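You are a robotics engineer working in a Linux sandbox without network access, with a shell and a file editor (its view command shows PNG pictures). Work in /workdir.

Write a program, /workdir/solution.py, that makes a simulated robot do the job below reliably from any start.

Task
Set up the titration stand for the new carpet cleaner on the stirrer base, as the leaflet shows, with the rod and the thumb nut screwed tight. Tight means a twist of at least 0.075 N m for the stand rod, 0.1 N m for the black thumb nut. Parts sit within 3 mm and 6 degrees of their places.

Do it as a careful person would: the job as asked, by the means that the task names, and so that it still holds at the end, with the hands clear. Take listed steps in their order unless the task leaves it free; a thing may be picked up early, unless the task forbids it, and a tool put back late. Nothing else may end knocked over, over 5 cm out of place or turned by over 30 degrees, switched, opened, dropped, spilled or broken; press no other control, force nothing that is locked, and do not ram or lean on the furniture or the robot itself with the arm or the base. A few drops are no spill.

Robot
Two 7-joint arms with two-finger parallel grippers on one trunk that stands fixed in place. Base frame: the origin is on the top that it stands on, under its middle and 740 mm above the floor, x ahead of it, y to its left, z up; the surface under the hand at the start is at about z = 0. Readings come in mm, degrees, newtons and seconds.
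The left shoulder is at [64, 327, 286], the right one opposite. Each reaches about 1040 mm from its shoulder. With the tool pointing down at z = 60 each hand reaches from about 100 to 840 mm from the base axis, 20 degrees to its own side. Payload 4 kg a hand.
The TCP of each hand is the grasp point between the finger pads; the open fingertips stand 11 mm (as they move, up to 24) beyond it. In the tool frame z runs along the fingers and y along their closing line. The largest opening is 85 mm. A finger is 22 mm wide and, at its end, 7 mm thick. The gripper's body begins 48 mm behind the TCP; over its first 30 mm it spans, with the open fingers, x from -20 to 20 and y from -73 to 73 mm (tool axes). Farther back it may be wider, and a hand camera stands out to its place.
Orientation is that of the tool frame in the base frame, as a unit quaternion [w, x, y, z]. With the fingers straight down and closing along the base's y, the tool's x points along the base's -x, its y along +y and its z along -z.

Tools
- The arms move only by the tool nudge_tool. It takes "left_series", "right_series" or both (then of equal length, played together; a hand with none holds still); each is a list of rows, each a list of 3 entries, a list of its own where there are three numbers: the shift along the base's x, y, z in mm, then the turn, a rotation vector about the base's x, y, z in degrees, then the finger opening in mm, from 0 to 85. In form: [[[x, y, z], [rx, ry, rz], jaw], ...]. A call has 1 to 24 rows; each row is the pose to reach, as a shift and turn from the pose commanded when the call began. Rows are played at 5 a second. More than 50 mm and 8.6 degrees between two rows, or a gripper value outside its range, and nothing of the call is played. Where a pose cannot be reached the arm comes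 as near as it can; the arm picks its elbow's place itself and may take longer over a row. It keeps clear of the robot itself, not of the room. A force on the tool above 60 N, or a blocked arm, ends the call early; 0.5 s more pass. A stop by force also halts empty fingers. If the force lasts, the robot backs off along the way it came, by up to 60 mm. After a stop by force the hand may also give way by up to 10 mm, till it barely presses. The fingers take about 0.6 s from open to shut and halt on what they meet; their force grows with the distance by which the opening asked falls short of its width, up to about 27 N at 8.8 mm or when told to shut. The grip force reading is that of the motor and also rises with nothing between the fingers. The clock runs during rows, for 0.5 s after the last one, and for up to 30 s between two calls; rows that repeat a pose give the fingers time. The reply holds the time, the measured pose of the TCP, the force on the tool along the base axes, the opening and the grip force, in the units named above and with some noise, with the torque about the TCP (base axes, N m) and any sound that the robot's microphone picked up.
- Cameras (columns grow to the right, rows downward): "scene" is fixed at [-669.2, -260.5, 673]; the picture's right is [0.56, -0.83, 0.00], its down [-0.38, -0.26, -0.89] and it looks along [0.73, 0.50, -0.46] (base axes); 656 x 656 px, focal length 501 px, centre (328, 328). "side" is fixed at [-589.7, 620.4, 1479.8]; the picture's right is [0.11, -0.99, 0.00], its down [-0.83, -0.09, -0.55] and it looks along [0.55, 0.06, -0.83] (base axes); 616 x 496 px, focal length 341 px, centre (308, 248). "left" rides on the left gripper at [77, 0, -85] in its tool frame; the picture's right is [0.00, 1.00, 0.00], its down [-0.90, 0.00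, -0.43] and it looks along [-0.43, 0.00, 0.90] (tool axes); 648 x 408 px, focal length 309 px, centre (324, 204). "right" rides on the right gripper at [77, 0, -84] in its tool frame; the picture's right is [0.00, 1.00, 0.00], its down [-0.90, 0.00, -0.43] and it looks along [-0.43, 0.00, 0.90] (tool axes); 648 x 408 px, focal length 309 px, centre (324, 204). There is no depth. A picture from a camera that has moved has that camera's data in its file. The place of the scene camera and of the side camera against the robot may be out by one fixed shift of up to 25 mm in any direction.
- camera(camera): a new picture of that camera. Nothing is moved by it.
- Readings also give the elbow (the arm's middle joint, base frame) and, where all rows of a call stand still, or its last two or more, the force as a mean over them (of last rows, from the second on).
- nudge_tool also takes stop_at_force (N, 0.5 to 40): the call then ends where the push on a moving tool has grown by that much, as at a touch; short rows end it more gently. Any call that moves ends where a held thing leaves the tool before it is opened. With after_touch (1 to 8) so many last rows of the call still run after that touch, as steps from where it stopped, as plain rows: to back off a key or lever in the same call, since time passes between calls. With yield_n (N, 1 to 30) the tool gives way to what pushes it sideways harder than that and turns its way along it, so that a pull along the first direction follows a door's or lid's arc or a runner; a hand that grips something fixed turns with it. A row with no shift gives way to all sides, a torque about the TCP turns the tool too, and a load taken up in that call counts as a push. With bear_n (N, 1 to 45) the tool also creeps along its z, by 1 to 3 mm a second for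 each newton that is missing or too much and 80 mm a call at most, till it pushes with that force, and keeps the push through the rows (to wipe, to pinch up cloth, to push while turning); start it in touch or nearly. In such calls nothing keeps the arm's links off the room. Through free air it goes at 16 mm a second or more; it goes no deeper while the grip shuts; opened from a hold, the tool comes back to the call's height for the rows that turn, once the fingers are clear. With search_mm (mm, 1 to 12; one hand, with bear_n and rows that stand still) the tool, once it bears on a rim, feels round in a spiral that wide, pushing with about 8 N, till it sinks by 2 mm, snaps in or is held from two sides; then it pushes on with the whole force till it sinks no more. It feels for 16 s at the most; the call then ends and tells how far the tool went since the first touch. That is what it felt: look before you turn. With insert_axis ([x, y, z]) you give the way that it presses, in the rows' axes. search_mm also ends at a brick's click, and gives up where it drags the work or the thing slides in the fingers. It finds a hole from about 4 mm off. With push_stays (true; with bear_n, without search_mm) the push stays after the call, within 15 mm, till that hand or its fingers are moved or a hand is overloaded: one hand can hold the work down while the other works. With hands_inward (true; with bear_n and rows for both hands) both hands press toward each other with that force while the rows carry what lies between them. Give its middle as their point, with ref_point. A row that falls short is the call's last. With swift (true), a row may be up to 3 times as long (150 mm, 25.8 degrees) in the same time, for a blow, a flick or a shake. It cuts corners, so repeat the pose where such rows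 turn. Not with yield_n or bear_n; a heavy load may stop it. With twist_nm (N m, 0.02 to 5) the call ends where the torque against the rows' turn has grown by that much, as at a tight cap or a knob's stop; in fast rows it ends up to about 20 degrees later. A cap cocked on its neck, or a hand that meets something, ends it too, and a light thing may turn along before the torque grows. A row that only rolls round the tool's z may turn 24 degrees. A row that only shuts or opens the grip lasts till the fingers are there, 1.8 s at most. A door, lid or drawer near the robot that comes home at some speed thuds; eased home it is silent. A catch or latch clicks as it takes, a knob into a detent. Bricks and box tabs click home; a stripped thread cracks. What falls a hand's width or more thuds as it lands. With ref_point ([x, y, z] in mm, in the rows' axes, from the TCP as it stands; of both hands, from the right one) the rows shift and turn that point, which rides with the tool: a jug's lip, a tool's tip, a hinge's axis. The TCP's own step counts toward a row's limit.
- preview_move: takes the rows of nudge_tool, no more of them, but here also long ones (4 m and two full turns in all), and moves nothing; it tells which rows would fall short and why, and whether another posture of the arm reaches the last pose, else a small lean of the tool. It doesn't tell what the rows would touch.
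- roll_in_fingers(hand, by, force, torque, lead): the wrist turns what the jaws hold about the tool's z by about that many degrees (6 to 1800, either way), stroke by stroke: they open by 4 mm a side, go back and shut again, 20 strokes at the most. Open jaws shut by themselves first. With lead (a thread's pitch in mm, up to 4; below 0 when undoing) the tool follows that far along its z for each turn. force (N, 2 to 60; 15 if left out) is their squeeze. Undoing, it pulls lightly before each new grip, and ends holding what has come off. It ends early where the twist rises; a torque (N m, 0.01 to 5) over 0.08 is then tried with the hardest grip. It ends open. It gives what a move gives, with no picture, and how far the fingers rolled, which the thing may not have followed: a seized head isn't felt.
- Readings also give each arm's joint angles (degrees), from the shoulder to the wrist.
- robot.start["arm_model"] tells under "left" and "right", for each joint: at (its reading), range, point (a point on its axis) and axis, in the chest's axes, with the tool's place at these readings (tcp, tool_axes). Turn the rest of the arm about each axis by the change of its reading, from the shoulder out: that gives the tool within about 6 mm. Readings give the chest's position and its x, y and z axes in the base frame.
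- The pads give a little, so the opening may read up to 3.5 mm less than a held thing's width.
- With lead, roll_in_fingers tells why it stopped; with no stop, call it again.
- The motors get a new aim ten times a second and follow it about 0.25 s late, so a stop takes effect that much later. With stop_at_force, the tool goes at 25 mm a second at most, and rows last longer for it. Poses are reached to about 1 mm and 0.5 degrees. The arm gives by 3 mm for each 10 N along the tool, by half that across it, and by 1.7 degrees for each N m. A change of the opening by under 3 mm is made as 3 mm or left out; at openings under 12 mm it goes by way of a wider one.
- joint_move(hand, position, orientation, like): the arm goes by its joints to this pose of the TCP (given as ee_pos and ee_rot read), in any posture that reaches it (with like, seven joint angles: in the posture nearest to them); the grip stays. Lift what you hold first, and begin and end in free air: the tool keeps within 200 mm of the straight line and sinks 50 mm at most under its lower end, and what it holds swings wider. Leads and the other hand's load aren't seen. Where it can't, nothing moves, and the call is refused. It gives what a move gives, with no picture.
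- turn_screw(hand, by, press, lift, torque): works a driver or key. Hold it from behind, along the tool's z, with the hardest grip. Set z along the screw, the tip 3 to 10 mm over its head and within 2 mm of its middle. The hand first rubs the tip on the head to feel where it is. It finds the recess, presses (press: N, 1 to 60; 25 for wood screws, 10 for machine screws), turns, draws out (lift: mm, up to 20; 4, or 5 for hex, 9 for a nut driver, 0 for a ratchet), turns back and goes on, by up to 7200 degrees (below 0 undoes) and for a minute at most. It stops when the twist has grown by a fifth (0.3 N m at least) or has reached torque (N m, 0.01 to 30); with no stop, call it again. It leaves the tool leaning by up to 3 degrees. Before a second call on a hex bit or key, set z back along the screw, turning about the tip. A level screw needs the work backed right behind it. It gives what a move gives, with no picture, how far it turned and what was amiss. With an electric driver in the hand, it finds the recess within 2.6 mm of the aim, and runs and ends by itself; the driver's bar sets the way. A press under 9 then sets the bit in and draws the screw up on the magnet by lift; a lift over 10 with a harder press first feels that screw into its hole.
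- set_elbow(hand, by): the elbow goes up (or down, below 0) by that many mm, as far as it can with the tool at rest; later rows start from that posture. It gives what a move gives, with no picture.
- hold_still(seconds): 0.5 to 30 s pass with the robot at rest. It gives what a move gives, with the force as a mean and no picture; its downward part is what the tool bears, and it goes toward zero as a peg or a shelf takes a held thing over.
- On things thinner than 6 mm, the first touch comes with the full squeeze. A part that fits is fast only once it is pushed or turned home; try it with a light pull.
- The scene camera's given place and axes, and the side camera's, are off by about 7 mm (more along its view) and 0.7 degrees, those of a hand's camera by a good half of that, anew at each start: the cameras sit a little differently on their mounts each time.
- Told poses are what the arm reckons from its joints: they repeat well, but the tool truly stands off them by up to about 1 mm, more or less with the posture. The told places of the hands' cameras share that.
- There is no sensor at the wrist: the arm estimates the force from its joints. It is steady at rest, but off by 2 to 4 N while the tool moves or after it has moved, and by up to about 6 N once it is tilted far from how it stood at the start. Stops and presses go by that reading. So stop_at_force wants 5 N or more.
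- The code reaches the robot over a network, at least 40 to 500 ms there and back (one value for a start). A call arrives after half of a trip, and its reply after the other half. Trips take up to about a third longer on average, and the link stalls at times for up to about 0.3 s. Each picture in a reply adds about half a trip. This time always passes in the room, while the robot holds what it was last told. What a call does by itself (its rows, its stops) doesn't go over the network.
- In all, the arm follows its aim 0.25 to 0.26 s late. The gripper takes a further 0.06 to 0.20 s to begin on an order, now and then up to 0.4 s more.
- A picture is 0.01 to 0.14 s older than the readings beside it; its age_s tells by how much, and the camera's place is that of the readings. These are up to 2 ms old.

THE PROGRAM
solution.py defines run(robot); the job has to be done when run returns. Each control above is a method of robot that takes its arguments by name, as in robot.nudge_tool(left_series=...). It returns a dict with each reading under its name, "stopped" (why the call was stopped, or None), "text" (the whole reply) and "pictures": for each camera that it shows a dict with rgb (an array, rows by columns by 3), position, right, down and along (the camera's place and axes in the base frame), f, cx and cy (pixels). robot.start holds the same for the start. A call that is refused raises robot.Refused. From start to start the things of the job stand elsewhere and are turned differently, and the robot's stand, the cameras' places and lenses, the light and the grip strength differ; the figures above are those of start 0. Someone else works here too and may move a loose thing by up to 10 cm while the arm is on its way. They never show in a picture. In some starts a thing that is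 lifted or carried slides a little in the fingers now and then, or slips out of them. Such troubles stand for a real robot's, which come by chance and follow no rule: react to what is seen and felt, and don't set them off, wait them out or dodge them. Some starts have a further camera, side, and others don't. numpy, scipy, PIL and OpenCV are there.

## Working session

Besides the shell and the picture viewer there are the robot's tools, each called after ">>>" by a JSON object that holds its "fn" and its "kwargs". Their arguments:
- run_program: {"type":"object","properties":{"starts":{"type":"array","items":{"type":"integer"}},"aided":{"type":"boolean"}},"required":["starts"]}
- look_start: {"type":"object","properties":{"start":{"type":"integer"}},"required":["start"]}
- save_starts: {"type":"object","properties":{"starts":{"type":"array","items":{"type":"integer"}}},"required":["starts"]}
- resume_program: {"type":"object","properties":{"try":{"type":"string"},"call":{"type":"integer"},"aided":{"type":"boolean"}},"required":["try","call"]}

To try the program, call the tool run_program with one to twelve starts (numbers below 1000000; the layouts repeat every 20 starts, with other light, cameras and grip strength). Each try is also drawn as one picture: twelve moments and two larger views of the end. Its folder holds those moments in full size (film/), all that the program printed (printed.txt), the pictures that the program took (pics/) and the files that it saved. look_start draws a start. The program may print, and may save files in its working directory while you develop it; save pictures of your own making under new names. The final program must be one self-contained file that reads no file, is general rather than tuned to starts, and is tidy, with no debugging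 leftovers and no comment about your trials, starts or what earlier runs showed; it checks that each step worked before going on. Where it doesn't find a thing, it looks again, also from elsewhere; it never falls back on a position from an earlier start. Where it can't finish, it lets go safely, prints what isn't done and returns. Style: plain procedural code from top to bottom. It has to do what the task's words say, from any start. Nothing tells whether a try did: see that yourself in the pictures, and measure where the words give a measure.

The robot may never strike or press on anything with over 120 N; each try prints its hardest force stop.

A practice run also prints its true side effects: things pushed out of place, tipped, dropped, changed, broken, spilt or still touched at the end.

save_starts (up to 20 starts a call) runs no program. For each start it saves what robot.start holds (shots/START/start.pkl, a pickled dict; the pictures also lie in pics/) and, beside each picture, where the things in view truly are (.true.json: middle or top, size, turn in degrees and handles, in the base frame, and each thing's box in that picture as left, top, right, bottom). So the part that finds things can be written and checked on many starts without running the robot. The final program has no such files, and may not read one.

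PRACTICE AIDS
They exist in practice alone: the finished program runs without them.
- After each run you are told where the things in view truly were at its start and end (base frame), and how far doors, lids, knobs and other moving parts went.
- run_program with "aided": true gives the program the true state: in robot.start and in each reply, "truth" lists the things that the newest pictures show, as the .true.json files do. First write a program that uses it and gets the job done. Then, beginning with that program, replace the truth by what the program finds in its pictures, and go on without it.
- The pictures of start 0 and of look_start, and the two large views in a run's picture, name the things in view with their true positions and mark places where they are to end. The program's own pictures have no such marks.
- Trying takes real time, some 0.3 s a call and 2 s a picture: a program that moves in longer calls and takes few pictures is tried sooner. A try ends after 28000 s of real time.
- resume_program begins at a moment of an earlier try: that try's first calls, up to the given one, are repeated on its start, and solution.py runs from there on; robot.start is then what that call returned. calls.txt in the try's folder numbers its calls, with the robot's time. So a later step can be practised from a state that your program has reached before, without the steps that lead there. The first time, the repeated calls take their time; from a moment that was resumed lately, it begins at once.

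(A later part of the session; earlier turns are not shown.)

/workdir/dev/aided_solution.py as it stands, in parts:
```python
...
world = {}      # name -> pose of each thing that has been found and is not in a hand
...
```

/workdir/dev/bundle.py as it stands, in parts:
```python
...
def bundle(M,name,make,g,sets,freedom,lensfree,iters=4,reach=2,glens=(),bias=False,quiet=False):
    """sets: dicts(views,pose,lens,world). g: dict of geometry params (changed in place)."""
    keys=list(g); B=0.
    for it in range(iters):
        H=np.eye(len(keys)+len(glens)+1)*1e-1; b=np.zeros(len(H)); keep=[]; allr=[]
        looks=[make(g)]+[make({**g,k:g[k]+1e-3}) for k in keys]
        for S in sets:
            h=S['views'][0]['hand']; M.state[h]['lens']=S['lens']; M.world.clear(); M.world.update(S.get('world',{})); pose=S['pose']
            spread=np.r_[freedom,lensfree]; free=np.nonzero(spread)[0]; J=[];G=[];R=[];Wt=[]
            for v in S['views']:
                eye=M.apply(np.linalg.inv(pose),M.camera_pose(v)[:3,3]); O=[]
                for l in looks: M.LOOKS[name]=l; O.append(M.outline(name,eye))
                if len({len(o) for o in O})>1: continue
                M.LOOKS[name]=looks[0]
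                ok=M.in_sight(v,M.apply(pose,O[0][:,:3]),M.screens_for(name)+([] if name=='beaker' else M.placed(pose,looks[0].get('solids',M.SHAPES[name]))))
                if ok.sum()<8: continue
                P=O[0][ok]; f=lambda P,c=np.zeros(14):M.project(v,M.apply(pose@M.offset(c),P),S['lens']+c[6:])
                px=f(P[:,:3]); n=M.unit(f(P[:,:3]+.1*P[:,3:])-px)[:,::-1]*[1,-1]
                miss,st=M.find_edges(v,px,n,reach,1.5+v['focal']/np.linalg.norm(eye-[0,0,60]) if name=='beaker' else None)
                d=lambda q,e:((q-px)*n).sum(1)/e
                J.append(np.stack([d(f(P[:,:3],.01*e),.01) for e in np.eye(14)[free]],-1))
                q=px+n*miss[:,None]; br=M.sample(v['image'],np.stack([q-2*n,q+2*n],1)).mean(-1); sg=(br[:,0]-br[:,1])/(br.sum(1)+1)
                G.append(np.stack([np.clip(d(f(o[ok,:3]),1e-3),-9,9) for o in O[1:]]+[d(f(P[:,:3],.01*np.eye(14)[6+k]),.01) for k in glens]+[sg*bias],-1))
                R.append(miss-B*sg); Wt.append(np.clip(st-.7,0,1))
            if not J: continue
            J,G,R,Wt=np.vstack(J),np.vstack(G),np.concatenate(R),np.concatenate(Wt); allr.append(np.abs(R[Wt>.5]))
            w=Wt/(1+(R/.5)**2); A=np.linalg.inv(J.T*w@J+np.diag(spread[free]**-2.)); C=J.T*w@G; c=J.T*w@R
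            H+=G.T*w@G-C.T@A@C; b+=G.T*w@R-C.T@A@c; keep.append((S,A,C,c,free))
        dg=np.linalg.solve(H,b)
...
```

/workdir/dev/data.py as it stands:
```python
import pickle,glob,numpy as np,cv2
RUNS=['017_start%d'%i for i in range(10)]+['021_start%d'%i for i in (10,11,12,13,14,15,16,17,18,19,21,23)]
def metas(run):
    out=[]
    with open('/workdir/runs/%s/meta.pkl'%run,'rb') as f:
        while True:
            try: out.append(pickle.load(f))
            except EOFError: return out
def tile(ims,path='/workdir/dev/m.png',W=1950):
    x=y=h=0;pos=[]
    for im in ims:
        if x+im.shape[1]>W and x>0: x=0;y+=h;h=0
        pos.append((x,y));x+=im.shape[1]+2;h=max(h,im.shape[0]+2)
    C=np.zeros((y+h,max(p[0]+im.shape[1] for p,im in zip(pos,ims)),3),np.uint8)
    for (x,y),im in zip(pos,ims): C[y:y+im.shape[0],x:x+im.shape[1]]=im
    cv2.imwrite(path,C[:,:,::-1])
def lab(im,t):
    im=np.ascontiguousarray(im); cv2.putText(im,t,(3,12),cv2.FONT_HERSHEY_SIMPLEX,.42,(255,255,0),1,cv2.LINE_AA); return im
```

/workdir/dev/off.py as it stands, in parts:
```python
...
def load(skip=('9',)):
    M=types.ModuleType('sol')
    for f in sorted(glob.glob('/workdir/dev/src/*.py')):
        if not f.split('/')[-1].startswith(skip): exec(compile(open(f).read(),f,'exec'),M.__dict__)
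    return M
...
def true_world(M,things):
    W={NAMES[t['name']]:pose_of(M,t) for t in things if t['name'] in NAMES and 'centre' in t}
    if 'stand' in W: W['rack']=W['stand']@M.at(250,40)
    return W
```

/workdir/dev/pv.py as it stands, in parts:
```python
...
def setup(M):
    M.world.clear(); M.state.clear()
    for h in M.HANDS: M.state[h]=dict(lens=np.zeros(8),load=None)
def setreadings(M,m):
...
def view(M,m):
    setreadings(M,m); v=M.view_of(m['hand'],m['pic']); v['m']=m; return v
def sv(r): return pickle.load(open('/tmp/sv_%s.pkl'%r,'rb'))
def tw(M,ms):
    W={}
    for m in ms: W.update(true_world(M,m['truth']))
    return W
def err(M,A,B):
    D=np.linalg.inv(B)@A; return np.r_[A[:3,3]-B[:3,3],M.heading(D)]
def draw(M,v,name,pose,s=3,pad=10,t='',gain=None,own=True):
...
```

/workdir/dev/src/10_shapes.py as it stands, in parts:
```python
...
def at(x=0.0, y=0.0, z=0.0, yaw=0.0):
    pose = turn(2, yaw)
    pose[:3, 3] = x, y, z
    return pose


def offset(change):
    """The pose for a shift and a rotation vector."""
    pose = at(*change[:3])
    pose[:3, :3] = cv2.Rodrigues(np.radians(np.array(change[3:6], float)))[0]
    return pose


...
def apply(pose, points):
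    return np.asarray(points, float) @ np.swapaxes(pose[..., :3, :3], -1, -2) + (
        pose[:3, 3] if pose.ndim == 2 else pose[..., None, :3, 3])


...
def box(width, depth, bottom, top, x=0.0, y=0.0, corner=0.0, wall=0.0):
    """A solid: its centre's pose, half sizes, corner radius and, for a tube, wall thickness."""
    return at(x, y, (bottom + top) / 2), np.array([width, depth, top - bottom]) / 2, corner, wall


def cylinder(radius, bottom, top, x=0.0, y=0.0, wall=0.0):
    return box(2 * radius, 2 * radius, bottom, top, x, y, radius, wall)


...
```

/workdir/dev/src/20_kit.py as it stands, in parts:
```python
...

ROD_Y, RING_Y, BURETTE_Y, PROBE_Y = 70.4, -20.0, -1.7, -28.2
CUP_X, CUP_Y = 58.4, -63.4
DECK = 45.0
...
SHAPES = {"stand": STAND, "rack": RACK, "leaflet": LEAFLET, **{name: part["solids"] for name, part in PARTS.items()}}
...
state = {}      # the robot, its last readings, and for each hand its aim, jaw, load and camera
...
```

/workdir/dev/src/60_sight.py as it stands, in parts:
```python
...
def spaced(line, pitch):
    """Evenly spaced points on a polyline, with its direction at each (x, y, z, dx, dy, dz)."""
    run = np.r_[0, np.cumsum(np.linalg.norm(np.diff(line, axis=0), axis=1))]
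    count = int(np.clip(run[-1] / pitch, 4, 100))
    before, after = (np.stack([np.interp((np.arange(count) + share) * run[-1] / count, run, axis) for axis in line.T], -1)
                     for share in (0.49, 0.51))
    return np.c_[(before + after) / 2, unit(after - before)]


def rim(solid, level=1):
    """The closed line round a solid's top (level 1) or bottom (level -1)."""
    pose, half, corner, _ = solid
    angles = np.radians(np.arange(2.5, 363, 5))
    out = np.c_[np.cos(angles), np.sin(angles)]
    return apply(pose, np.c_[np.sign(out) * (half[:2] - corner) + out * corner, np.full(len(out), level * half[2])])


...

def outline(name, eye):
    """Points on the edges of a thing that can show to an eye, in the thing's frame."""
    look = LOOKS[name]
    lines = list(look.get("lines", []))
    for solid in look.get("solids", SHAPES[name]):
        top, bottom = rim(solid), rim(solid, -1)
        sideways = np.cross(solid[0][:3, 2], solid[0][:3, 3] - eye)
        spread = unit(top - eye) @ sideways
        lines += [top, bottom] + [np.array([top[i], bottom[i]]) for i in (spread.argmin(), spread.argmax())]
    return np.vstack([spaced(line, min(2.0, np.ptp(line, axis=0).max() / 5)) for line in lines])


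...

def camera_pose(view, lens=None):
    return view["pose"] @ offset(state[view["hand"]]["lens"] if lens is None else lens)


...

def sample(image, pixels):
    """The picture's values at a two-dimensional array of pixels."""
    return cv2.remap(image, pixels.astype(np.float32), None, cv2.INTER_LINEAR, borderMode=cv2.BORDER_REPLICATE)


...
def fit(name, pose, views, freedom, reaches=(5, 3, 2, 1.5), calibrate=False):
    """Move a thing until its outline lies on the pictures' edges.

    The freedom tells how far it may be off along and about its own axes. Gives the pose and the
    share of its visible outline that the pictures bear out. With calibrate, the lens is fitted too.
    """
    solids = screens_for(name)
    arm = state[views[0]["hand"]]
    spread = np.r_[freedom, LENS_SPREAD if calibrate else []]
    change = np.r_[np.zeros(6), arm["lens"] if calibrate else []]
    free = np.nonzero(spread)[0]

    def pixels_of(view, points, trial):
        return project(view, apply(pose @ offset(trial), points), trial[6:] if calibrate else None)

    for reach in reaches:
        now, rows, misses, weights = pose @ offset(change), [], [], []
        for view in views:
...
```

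```bash
cd /workdir && python3 - <<'E'
p='/workdir/dev/src/60_sight.py'
s=open(p).read()
a=s.index('def camera_pose'); b=s.index('def sample')
s=s[:a]+'''def camera_pose(view, mount=None):
    """Where a picture was taken from. The mount is how far the camera sits off its told place."""
    arm = state[view["hand"]]
    return at(*arm["shift"]) @ view["pose"] @ offset(arm["mount"] if mount is None else mount)


def project(view, points, mount=None):
    local = apply(np.linalg.inv(camera_pose(view, mount)), points)
    return view["centre"] + view["focal"] * local[..., :2] / np.maximum(local[..., 2:], 1e-3)


'''+s[b:]
s=s.replace('LENS_SPREAD','MOUNT_FREEDOM').replace('arm["lens"]','arm["mount"]').replace('the lens is fitted','the mount is fitted')
s=s[:s.index('MOUNT_FREEDOM = ')]
s=s.rstrip()+'\n'
open(p,'w').write(s)
for p in ('/workdir/dev/bundle.py','/workdir/dev/pv.py'):
    s=open(p).read().replace("M.state[h]['lens']=S['lens']","M.state[h]['mount']=S['lens']; M.state[h]['shift']=S.get('shift',np.zeros(3))").replace('np.zeros(14)','np.zeros(12)').replace('np.eye(14)','np.eye(12)').replace("lens=np.zeros(8)","mount=np.zeros(6),shift=np.zeros(3)")
    open(p,'w').write(s)
p='/workdir/dev/src/20_kit.py'
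s=open(p).read().replace('CUP_X, CUP_Y = 58.4, -63.4','CUP_X, CUP_Y = 58.0, -62.9').replace('70.4, -20.0, -1.7','70.4, -19.9, -1.7')
open(p,'w').write(s)
E
cat > dev/src/55_looks.py <<'E'


# ---------------------------------------------------------------- how the things look

def rim(solid, level=1):
    """The closed line round a solid's top (level 1) or bottom (level -1)."""
    pose, half, corner, _ = solid
    angles = np.radians(np.arange(2.5, 363, 5))
    out = np.c_[np.cos(angles), np.sin(angles)]
    return apply(pose, np.c_[np.sign(out) * (half[:2] - corner) + out * corner, np.full(len(out), level * half[2])])


def circle(radius, z, x=0.0, y=0.0):
    return rim(cylinder(radius, z, z, x, y))


MOUNT_FREEDOM = (3, 3, 5, 0.4, 0.4, 0.4)
FLAT = (8, 8, 0, 0, 0, 8)
LOOKS = {name: {} for name in SHAPES}
LOOKS["stand"] = dict(
    solids=[box(159.3, 189.1, 4.3, 44.1), cylinder(35, 46, 57, y=RING_Y, wall=5.4), cylinder(2.95, 46, 148.8, y=29.1)]
    + [cylinder(17.35, 46, 60.8, x, CUP_Y, wall=4.1) for x in (CUP_X, -CUP_X)],
    lines=[circle(29.6, 57, y=RING_Y), circle(13.2, 60.8, CUP_X, CUP_Y), circle(13.2, 60.8, -CUP_X, CUP_Y)])
E
python3 - <<'E'
p='/workdir/dev/src/60_sight.py'
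s=open(p).read()
a=s.index('def rim('); b=s.index('def outline')
open(p,'w').write(s[:a]+s[b:])
E
cat > /tmp/t1.py <<'E'
import sys; sys.path.insert(0,'/workdir/dev')
from pv import *
M=load(); CAL={}; E=[]
for r in RUNS:
    setup(M); ms=sv(r); W=tw(M,ms); V=[view(M,m) for m in ms]; CAL[r]={}
    for h in M.HANDS:
        vs=[v for v in V if v['hand']==h]
        p=W['stand']@M.at(3,-2,0,2)
        p,s=M.fit('stand',p,vs,(8,8,.5,0,0,8),(14,10,7,5,3,2,1.5,1.5),True)
        res,w=M.state['res']
        E.append(np.r_[err(M,p,W['stand']),s,np.median(np.abs(res[w>.5])),M.state[h]['mount']])
        CAL[r][h]=M.state[h]['mount'],W['stand'][:3,3]-p[:3,3]
pickle.dump(CAL,open('/tmp/cal.pkl','wb')); E=np.array(E); print(E.mean(0),E.std(0),E.min(0),E.max(0),sep='\n')
ms=metas('021_start14'); ims=[]
for m in ms:
    if m['tag'] in('hover:stand rod','low:burette','lifted:burette','low:beaker','lifted:beaker','low:pH electrode','low:stir bar','over:funnel'): ims.append(cv2.resize(m['pic']['rgb'][60:400,224:424],None,fx=2.4,fy=2.4,interpolation=cv2.INTER_CUBIC))
tile(ims)
E
python3 /tmp/t1.py
```

```text
[-0.03  0.08 -0.14  0.01  0.89  0.27 -0.11 -0.11 -0.57 -0.04 -0.04 -0.02]
[0.83 0.86 0.41 0.06 0.02 0.03 2.51 2.47 5.13 0.27 0.23 0.27]
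[ -1.3   -1.43  -1.42  -0.11   0.85   0.22  -5.12  -6.49 -10.63  -0.69  -0.6   -0.45]
[1.7  1.93 0.61 0.16 0.92 0.34 7.4  5.03 8.65 0.77 0.45 0.87]
```

View /workdir/dev/m.png

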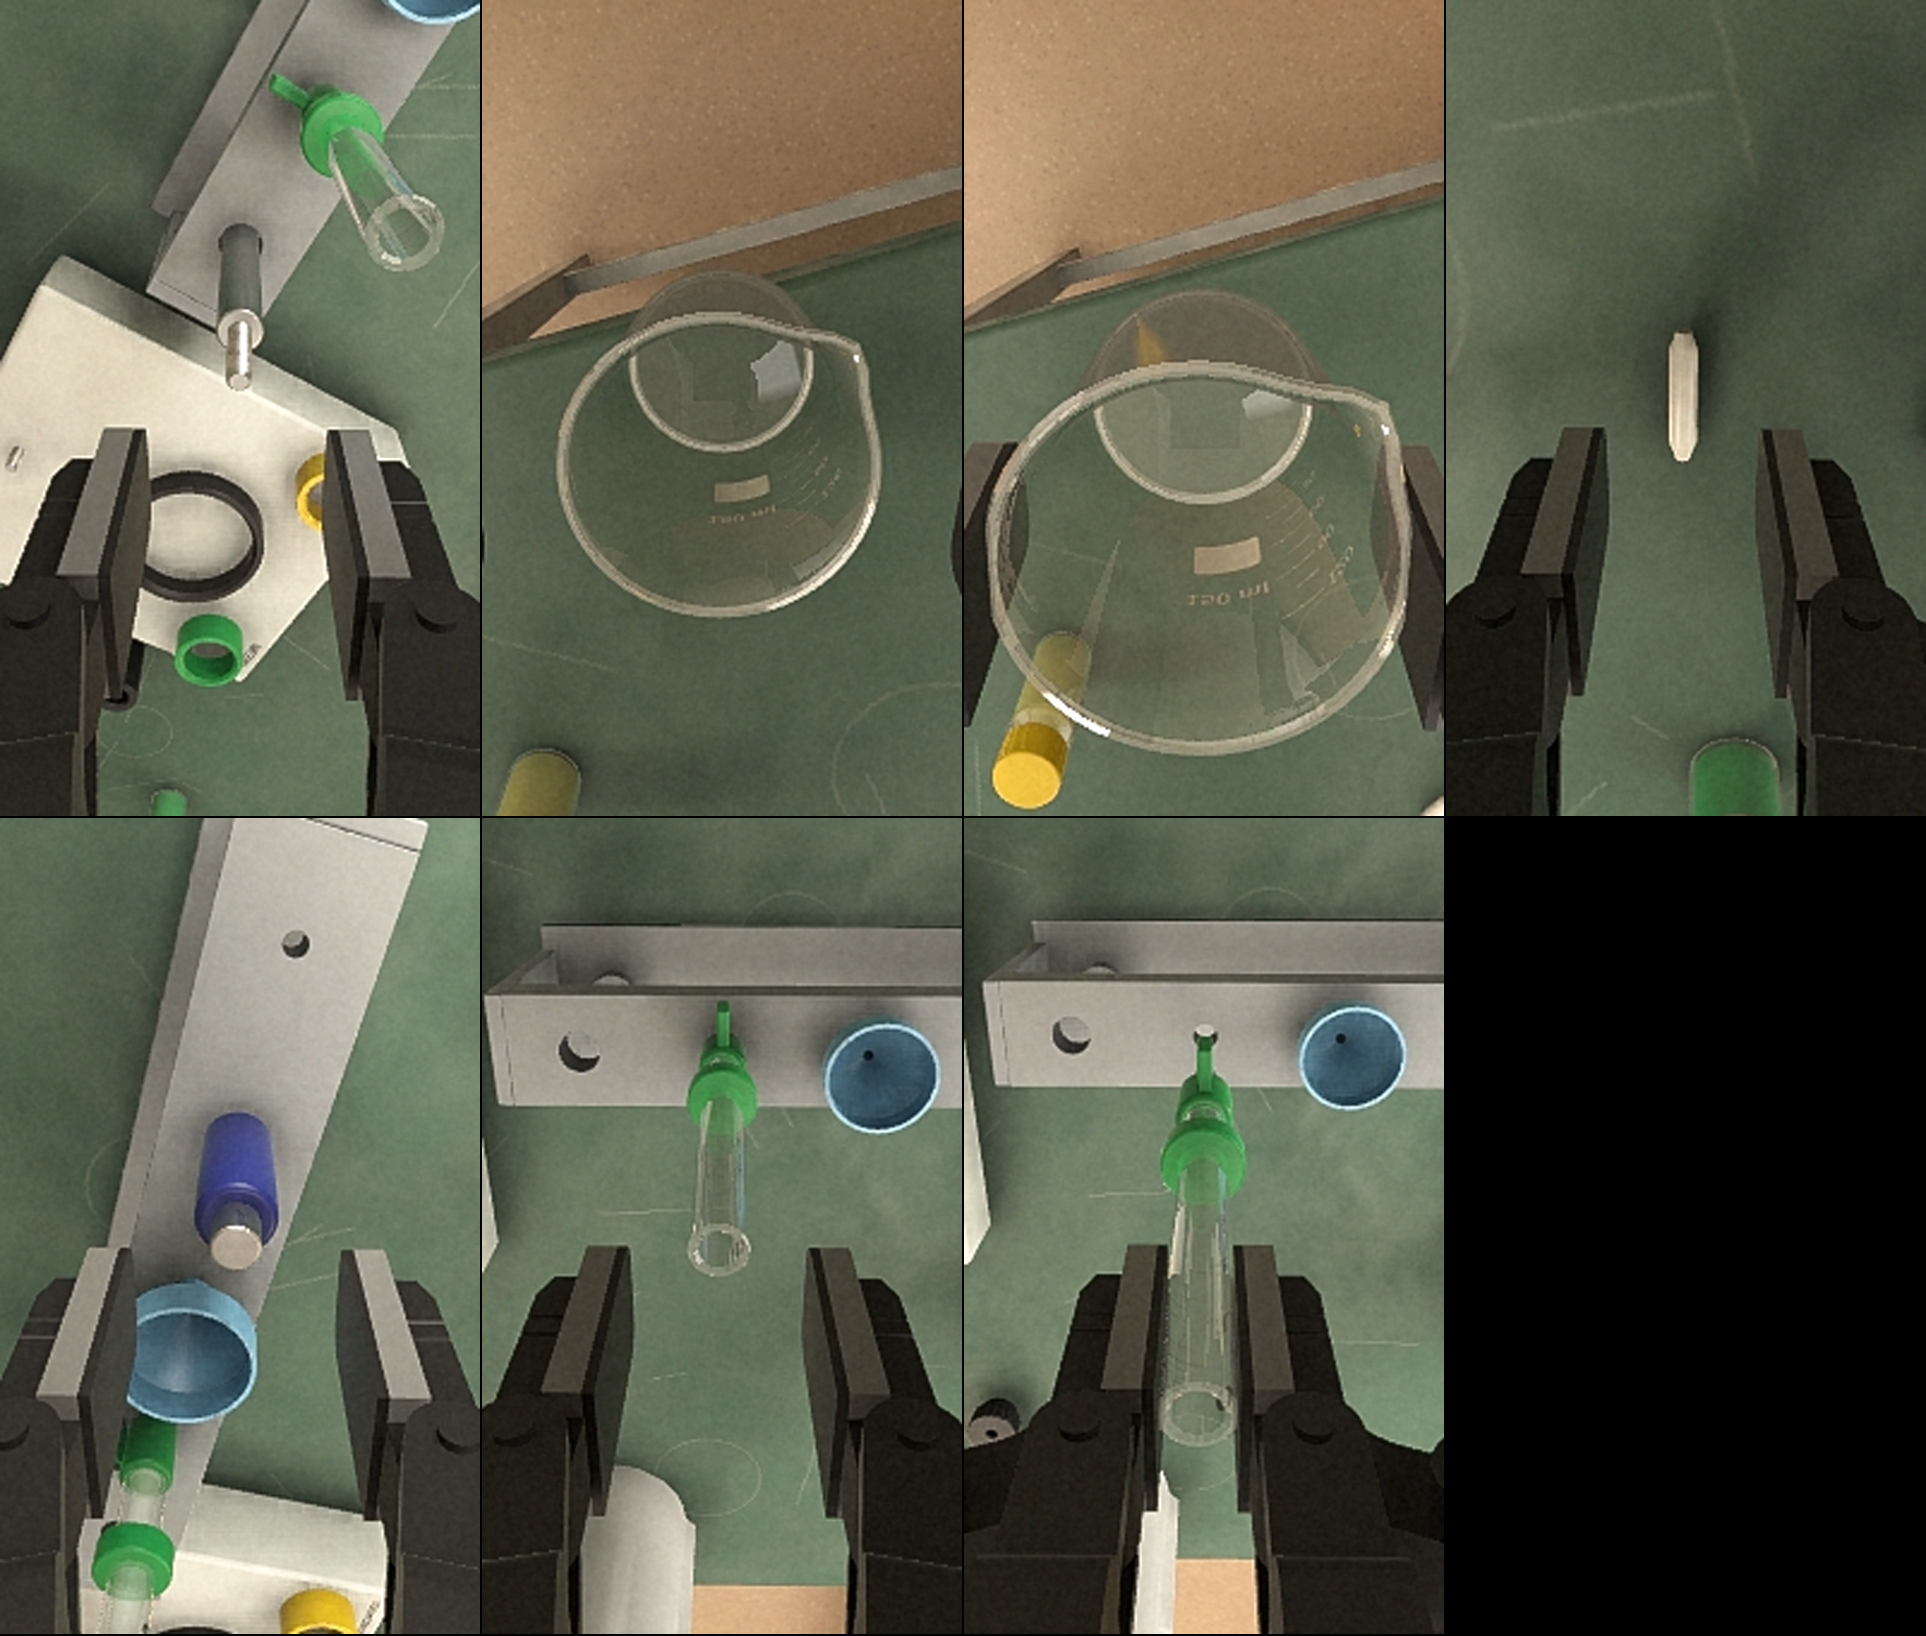

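```bash
cd /workdir && cat > /tmp/t3.py <<'E'
import sys; sys.path.insert(0,'/workdir/dev')
from bundle import *
M=load(); CAL=pickle.load(open('/tmp/cal.pkl','rb')); setup(M)
c=M.cylinder; ci=M.circle; bx=M.box
def beaker(g):
    a=np.radians(np.arange(-180,181,3.)); bump=np.clip(1-np.abs(a)/np.radians(g['w']),0,1)**g['p']; r=g['r']+g['s']*bump
    return dict(solids=[],lines=[np.c_[r*np.cos(a),r*np.sin(a),g['h']-g['d']*bump],ci(g['rb'],g['hb'])])
DEF={
'stand rod':(dict(r=6,h=157,rt=2.9,ht=182.5),lambda g:dict(solids=[c(g['r'],0,g['h']),c(g['rt'],g['h'],g['ht'])])),
'long red spacer':(dict(r=12.05,h=81,b=0.,ri=6.6),lambda g:dict(solids=[c(g['r'],g['b'],g['h'])],lines=[ci(g['ri'],g['h'])])),
'short black spacer':(dict(r=12.05,h=49,b=0.,ri=6.6),lambda g:dict(solids=[c(g['r'],g['b'],g['h'])],lines=[ci(g['ri'],g['h'])])),
'beaker':(dict(r=29,s=6,w=25,p=1.5,h=80,d=1,rb=26,hb=2),beaker),
'stir bar':(dict(L=29,W=7.5,h=4,c=3.5),lambda g:dict(solids=[],lines=[M.rim(bx(g['L'],g['W'],g['h'],g['h'],corner=g['c']))])),
'electrode head':(dict(W=58,D=135,b=0.,h=20,y1=51.6,r1=6.4,y2=10.4,r2=3.2,y3=-20.5,r3=7.8,x4=-14.3,y4=-47,r4=10,x5=15.5,y5=-47,r5=6),lambda g:dict(solids=[bx(g['W'],g['D'],g['b'],g['h'])],lines=[ci(g['r1'],g['h'],0,g['y1']),ci(g['r2'],g['h'],0,g['y2']),ci(g['r3'],g['h'],0,g['y3']),ci(g['r4'],g['h'],g['x4'],g['y4']),ci(g['r5'],g['h'],g['x5'],g['y5'])])),
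'temperature probe':(dict(r=7.05,b=80,h=120,rt=4,ht=128),lambda g:dict(solids=[c(g['r'],g['b'],g['h']),c(g['rt'],g['h'],g['ht'])])),
'pH electrode':(dict(r=8.8,b=84,h=124,rt=5,ht=134),lambda g:dict(solids=[c(g['r'],g['b'],g['h']),c(g['rt'],g['h'],g['ht'])])),
'burette':(dict(r=7.5,b=36,h=55,rc=10,bc=77,hc=85,rt=6,ht=164,tw=3,ty=12.5,td=12,tb=42,th=50),lambda g:dict(solids=[c(g['r'],g['b'],g['h']),c(g['rc'],g['bc'],g['hc']),c(g['rt'],g['hc'],g['ht']),bx(g['tw'],g['td'],g['tb'],g['th'],y=g['ty'])])),
'burette arm':(dict(W=30,D=102,b=0.,h=12,y=36.1,r=7.3,r2=7.3),lambda g:dict(solids=[bx(g['W'],g['D'],g['b'],g['h'])],lines=[ci(g['r'],g['h'],0,g['y']),ci(g['r2'],g['h'],0,-g['y'])])),
'thumb nut':(dict(r=14.6,b=0.,h=20,ri=3.6),lambda g:dict(solids=[c(g['r'],g['b'],g['h'])],lines=[ci(g['ri'],g['h'])])),
'funnel':(dict(r=18,b=39,h=48,ri=16.5),lambda g:dict(solids=[c(g['r'],g['b'],g['h'])],lines=[ci(g['ri'],g['h'])])),
'yellow vial':(dict(r=12.4,b=0.,h=48,rc=11.75,bc=54,hc=66),lambda g:dict(solids=[c(g['r'],g['b'],g['h']),c(g['rc'],g['bc'],g['hc'])])),
'green vial':(dict(r=12.4,b=0.,h=48,rc=11.75,bc=54,hc=66),lambda g:dict(solids=[c(g['r'],g['b'],g['h']),c(g['rc'],g['bc'],g['hc'])])),
}
SETS={n:[] for n in DEF}
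for r in ['021_start%d'%i for i in (10,11,14,15,16,17,18,19)]:
    ms=metas(r); V={}
    for n in DEF:
        k=[i for i,m in enumerate(ms) if m['tag']=='low:'+n]
        if not k: continue
        m=ms[k[-1]]; h=m['hand']; T=true_world(M,m['truth'])
        if n not in T: continue
        idx=[i for i in range(k[-1]+1) if ms[i]['hand']==h and n in true_world(M,ms[i]['truth']) and np.abs(true_world(M,ms[i]['truth'])[n]-T[n]).max()<.5 and ms[i]['load'] is None]
        idx=sorted(idx,key=lambda i:np.linalg.norm(np.array(ms[i]['pic']['position'])-T[n][:3,3]))[:6]
        pickle.dump(dict(ms=[ms[i] for i in idx],pose=T[n],true=T[n],lens=CAL[r][h][0],shift=CAL[r][h][1],world=m['world']),open('/tmp/ps_%s_%s.pkl'%(r,n),'wb'))
        SETS[n].append('/tmp/ps_%s_%s.pkl'%(r,n))
    del ms
ims=[]
for n,(g,make) in DEF.items():
    sets=[pickle.load(open(f,'rb')) for f in SETS[n]]
    for S in sets: S['views']=[view(M,m) for m in S['ms']]
    bundle(M,n,make,g,sets,(3,3,0,0,0,5),np.zeros(6),iters=7,reach=2.5,quiet=True)
    E=np.array([err(M,S['pose'],S['true']) for S in sets]); print('    ',len(E),E.mean(0),E.std(0))
    S=sets[0]; h=S['views'][0]['hand']; M.state[h].update(mount=S['lens'],shift=S['shift']); M.world.clear(); M.world.update(S['world'])
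    ims+=[draw(M,v,n,S['pose'],s=3 if i or n not in('beaker','electrode head','burette arm') else 2,gain=230) for i,v in enumerate(S['views'][:3:2])]
tile(ims)
E
python3 /tmp/t3.py
```

```text
stand rod med 0.311 {'r': 5.95, 'h': 157.2, 'rt': 2.96, 'ht': 181.91} bias 0.00 []
     8 [0.3  0.14 0.   1.84] [0.49 0.19 0.   5.48]
long red spacer med 0.344 {'r': 11.89, 'h': 81.44, 'b': 1.16, 'ri': 6.57} bias 0.00 []
     8 [ 0.04 -0.02  0.    0.77] [ 0.61  0.79  0.   13.77]
short black spacer med 0.369 {'r': 11.81, 'h': 48.94, 'b': 0.59, 'ri': 6.62} bias 0.00 []
     8 [-0.02  0.01  0.    3.47] [0.55 0.46 0.   5.26]
beaker med 0.214 {'r': 29.87, 's': 4.7, 'w': 22.14, 'p': 1.09, 'h': 80.27, 'd': 0.17, 'rb': 26.08, 'hb': 1.9} bias 0.00 []
     8 [0.17 0.13 0.   0.21] [0.52 0.41 0.   0.38]
stir bar med 0.296 {'L': 30.85, 'W': 5.89, 'h': 5.21, 'c': 4.51} bias 0.00 []
     8 [-0.13 -0.12  0.   -0.03] [0.39 0.43 0.   0.26]Traceback (most recent call last):
  File "/tmp/t3.py", line 41, in <module>
    bundle(M,n,make,g,sets,(3,3,0,0,0,5),np.zeros(6),iters=7,reach=2.5,quiet=True)
    ~~~~~~^^^^^^^^^^^^^^^^^^^^^^^^^^^^^^^^^^^^^^^^^^^^^^^^^^^^^^^^^^^^^^^^^^^^^^^^
  File "/workdir/dev/bundle.py", line 37, in bundle
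    if not quiet or it==iters-1: print(name,'med %.3f'%np.median(np.concatenate(allr)),{k:round(float(x),2) for k,x in g.items()},'bias %.2f'%B,[round(float(sets[0]['lens'][k]),2) for k in glens],flush=True)
                                                                 ~~~~~~~~~~~~~~^^^^^^
ValueError: need at least one array to concatenate
```

View /workdir/dev/m.png

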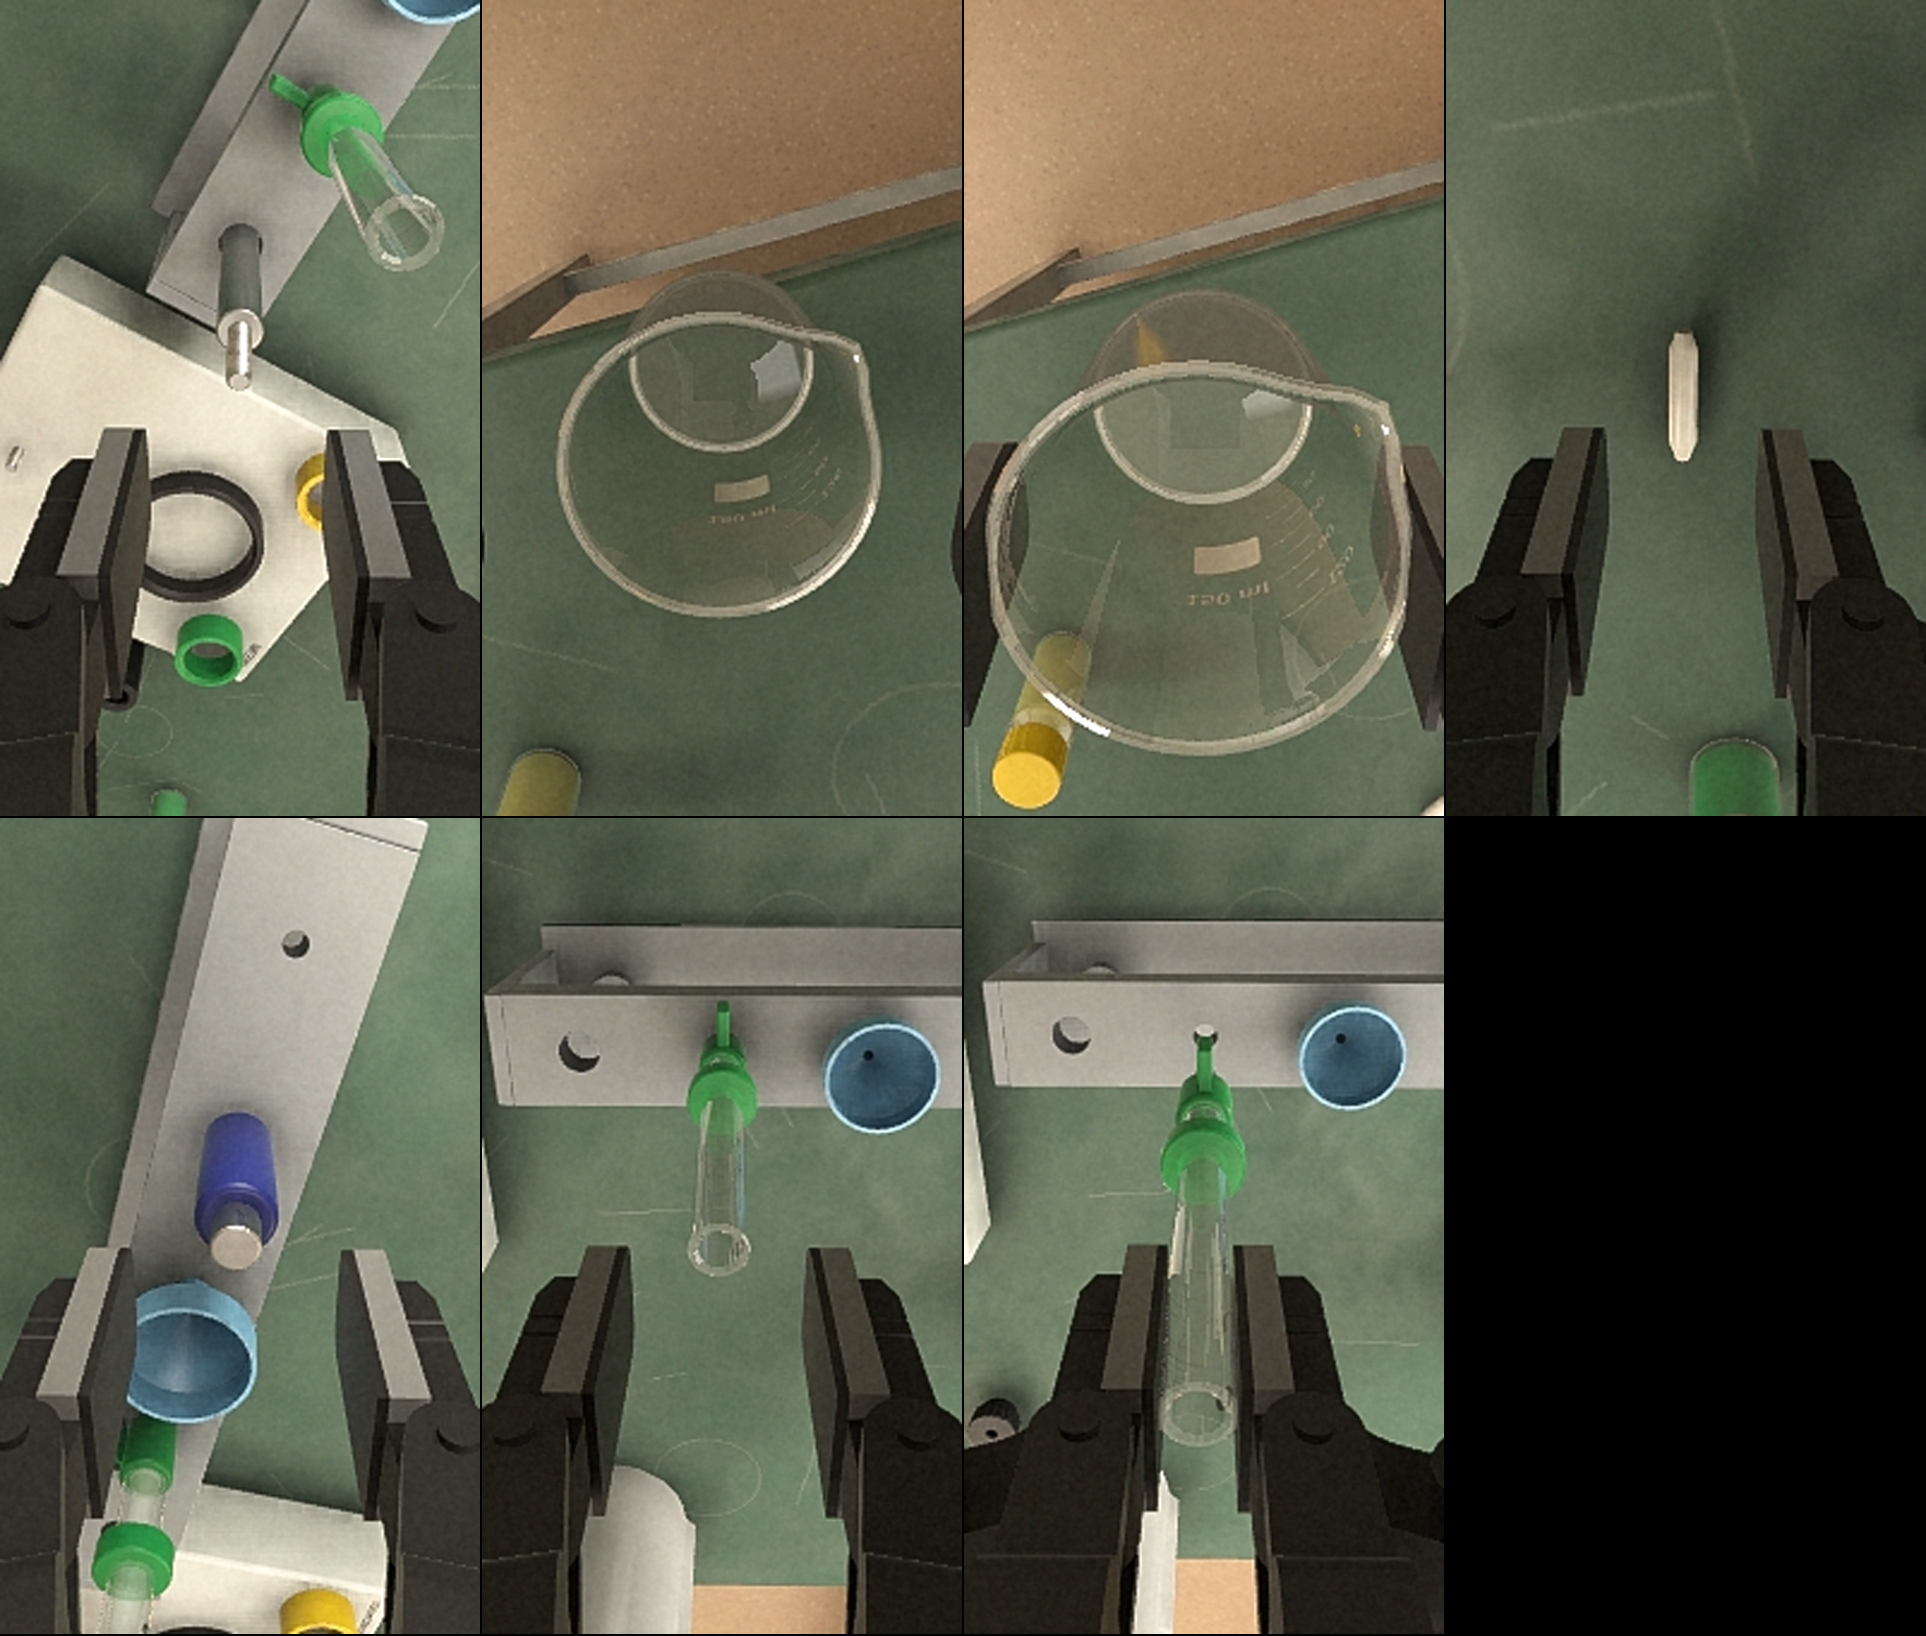

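```bash
cd /workdir && sed -i 's/count = int(np.clip(run\[-1\] \/ pitch, 4, 100))/count = int(np.clip(run[-1] \/ pitch + 0.37, 4, 100))/' dev/src/60_sight.py && python3 /tmp/t3.py 2>&1 | tail -20
```

```text
stir bar med 0.294 {'L': 30.79, 'W': 5.89, 'h': 5.24, 'c': 4.41} bias 0.00 []
     8 [-0.12 -0.12  0.   -0.02] [0.4  0.44 0.   0.25]
electrode head med 0.268 {'W': 58.23, 'D': 135.3, 'b': 0.55, 'h': 20.43, 'y1': 51.55, 'r1': 6.44, 'y2': 10.6, 'r2': 3.33, 'y3': -20.48, 'r3': 7.82, 'x4': -14.33, 'y4': -47.01, 'r4': 10.09, 'x5': 15.59, 'y5': -47.55, 'r5': 6.31} bias 0.00 []
     8 [ 0.03  0.2   0.   -0.03] [0.34 0.55 0.   0.15]
temperature probe med 0.304 {'r': 6.58, 'b': 83.37, 'h': 120.64, 'rt': 3.55, 'ht': 128.83} bias 0.00 []
     8 [ 0.13 -0.39  0.   -1.56] [0.31 0.5  0.   1.52]
pH electrode med 0.298 {'r': 8.52, 'b': 85.74, 'h': 122.89, 'rt': 4.77, 'ht': 134.04} bias 0.00 []
     8 [ 0.31 -0.04  0.   -3.07] [0.49 0.24 0.   3.64]
burette med 0.470 {'r': 7.41, 'b': 37.39, 'h': 54.98, 'rc': 10.12, 'bc': 77.75, 'hc': 84.55, 'rt': 5.85, 'ht': 163.84, 'tw': 3.89, 'ty': 12.29, 'td': 11.93, 'tb': 39.94, 'th': 49.06} bias 0.00 []
     8 [ 0.34  0.13  0.   -1.  ] [0.5  0.56 0.   3.27]
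burette arm med 0.225 {'W': 30.07, 'D': 102.02, 'b': 0.58, 'h': 12.08, 'y': 35.99, 'r': 7.34, 'r2': 7.36} bias 0.00 []
     8 [ 0.01 -0.    0.   -0.08] [0.21 0.43 0.   0.28]
thumb nut med 0.604 {'r': 14.88, 'b': 0.58, 'h': 20.35, 'ri': 3.45} bias 0.00 []
     6 [-0.    0.15  0.   -0.42] [0.33 0.41 0.   5.82]
funnel med 0.261 {'r': 18.2, 'b': 38.56, 'h': 48.17, 'ri': 16.47} bias 0.00 []
     7 [ 0.14 -0.24  0.    0.48] [0.25 0.53 0.   0.99]
yellow vial med 0.483 {'r': 12.4, 'b': 1.54, 'h': 46.65, 'rc': 11.5, 'bc': 52.92, 'hc': 65.93} bias 0.00 []
     7 [ 0.25 -0.05  0.   11.6 ] [0.46 0.74 0.   8.21]
green vial med 0.404 {'r': 12.59, 'b': 1.53, 'h': 46.7, 'rc': 11.38, 'bc': 52.41, 'hc': 65.77} bias 0.00 []
     7 [0.02 0.07 0.   1.28] [0.56 0.41 0.   6.47]
```

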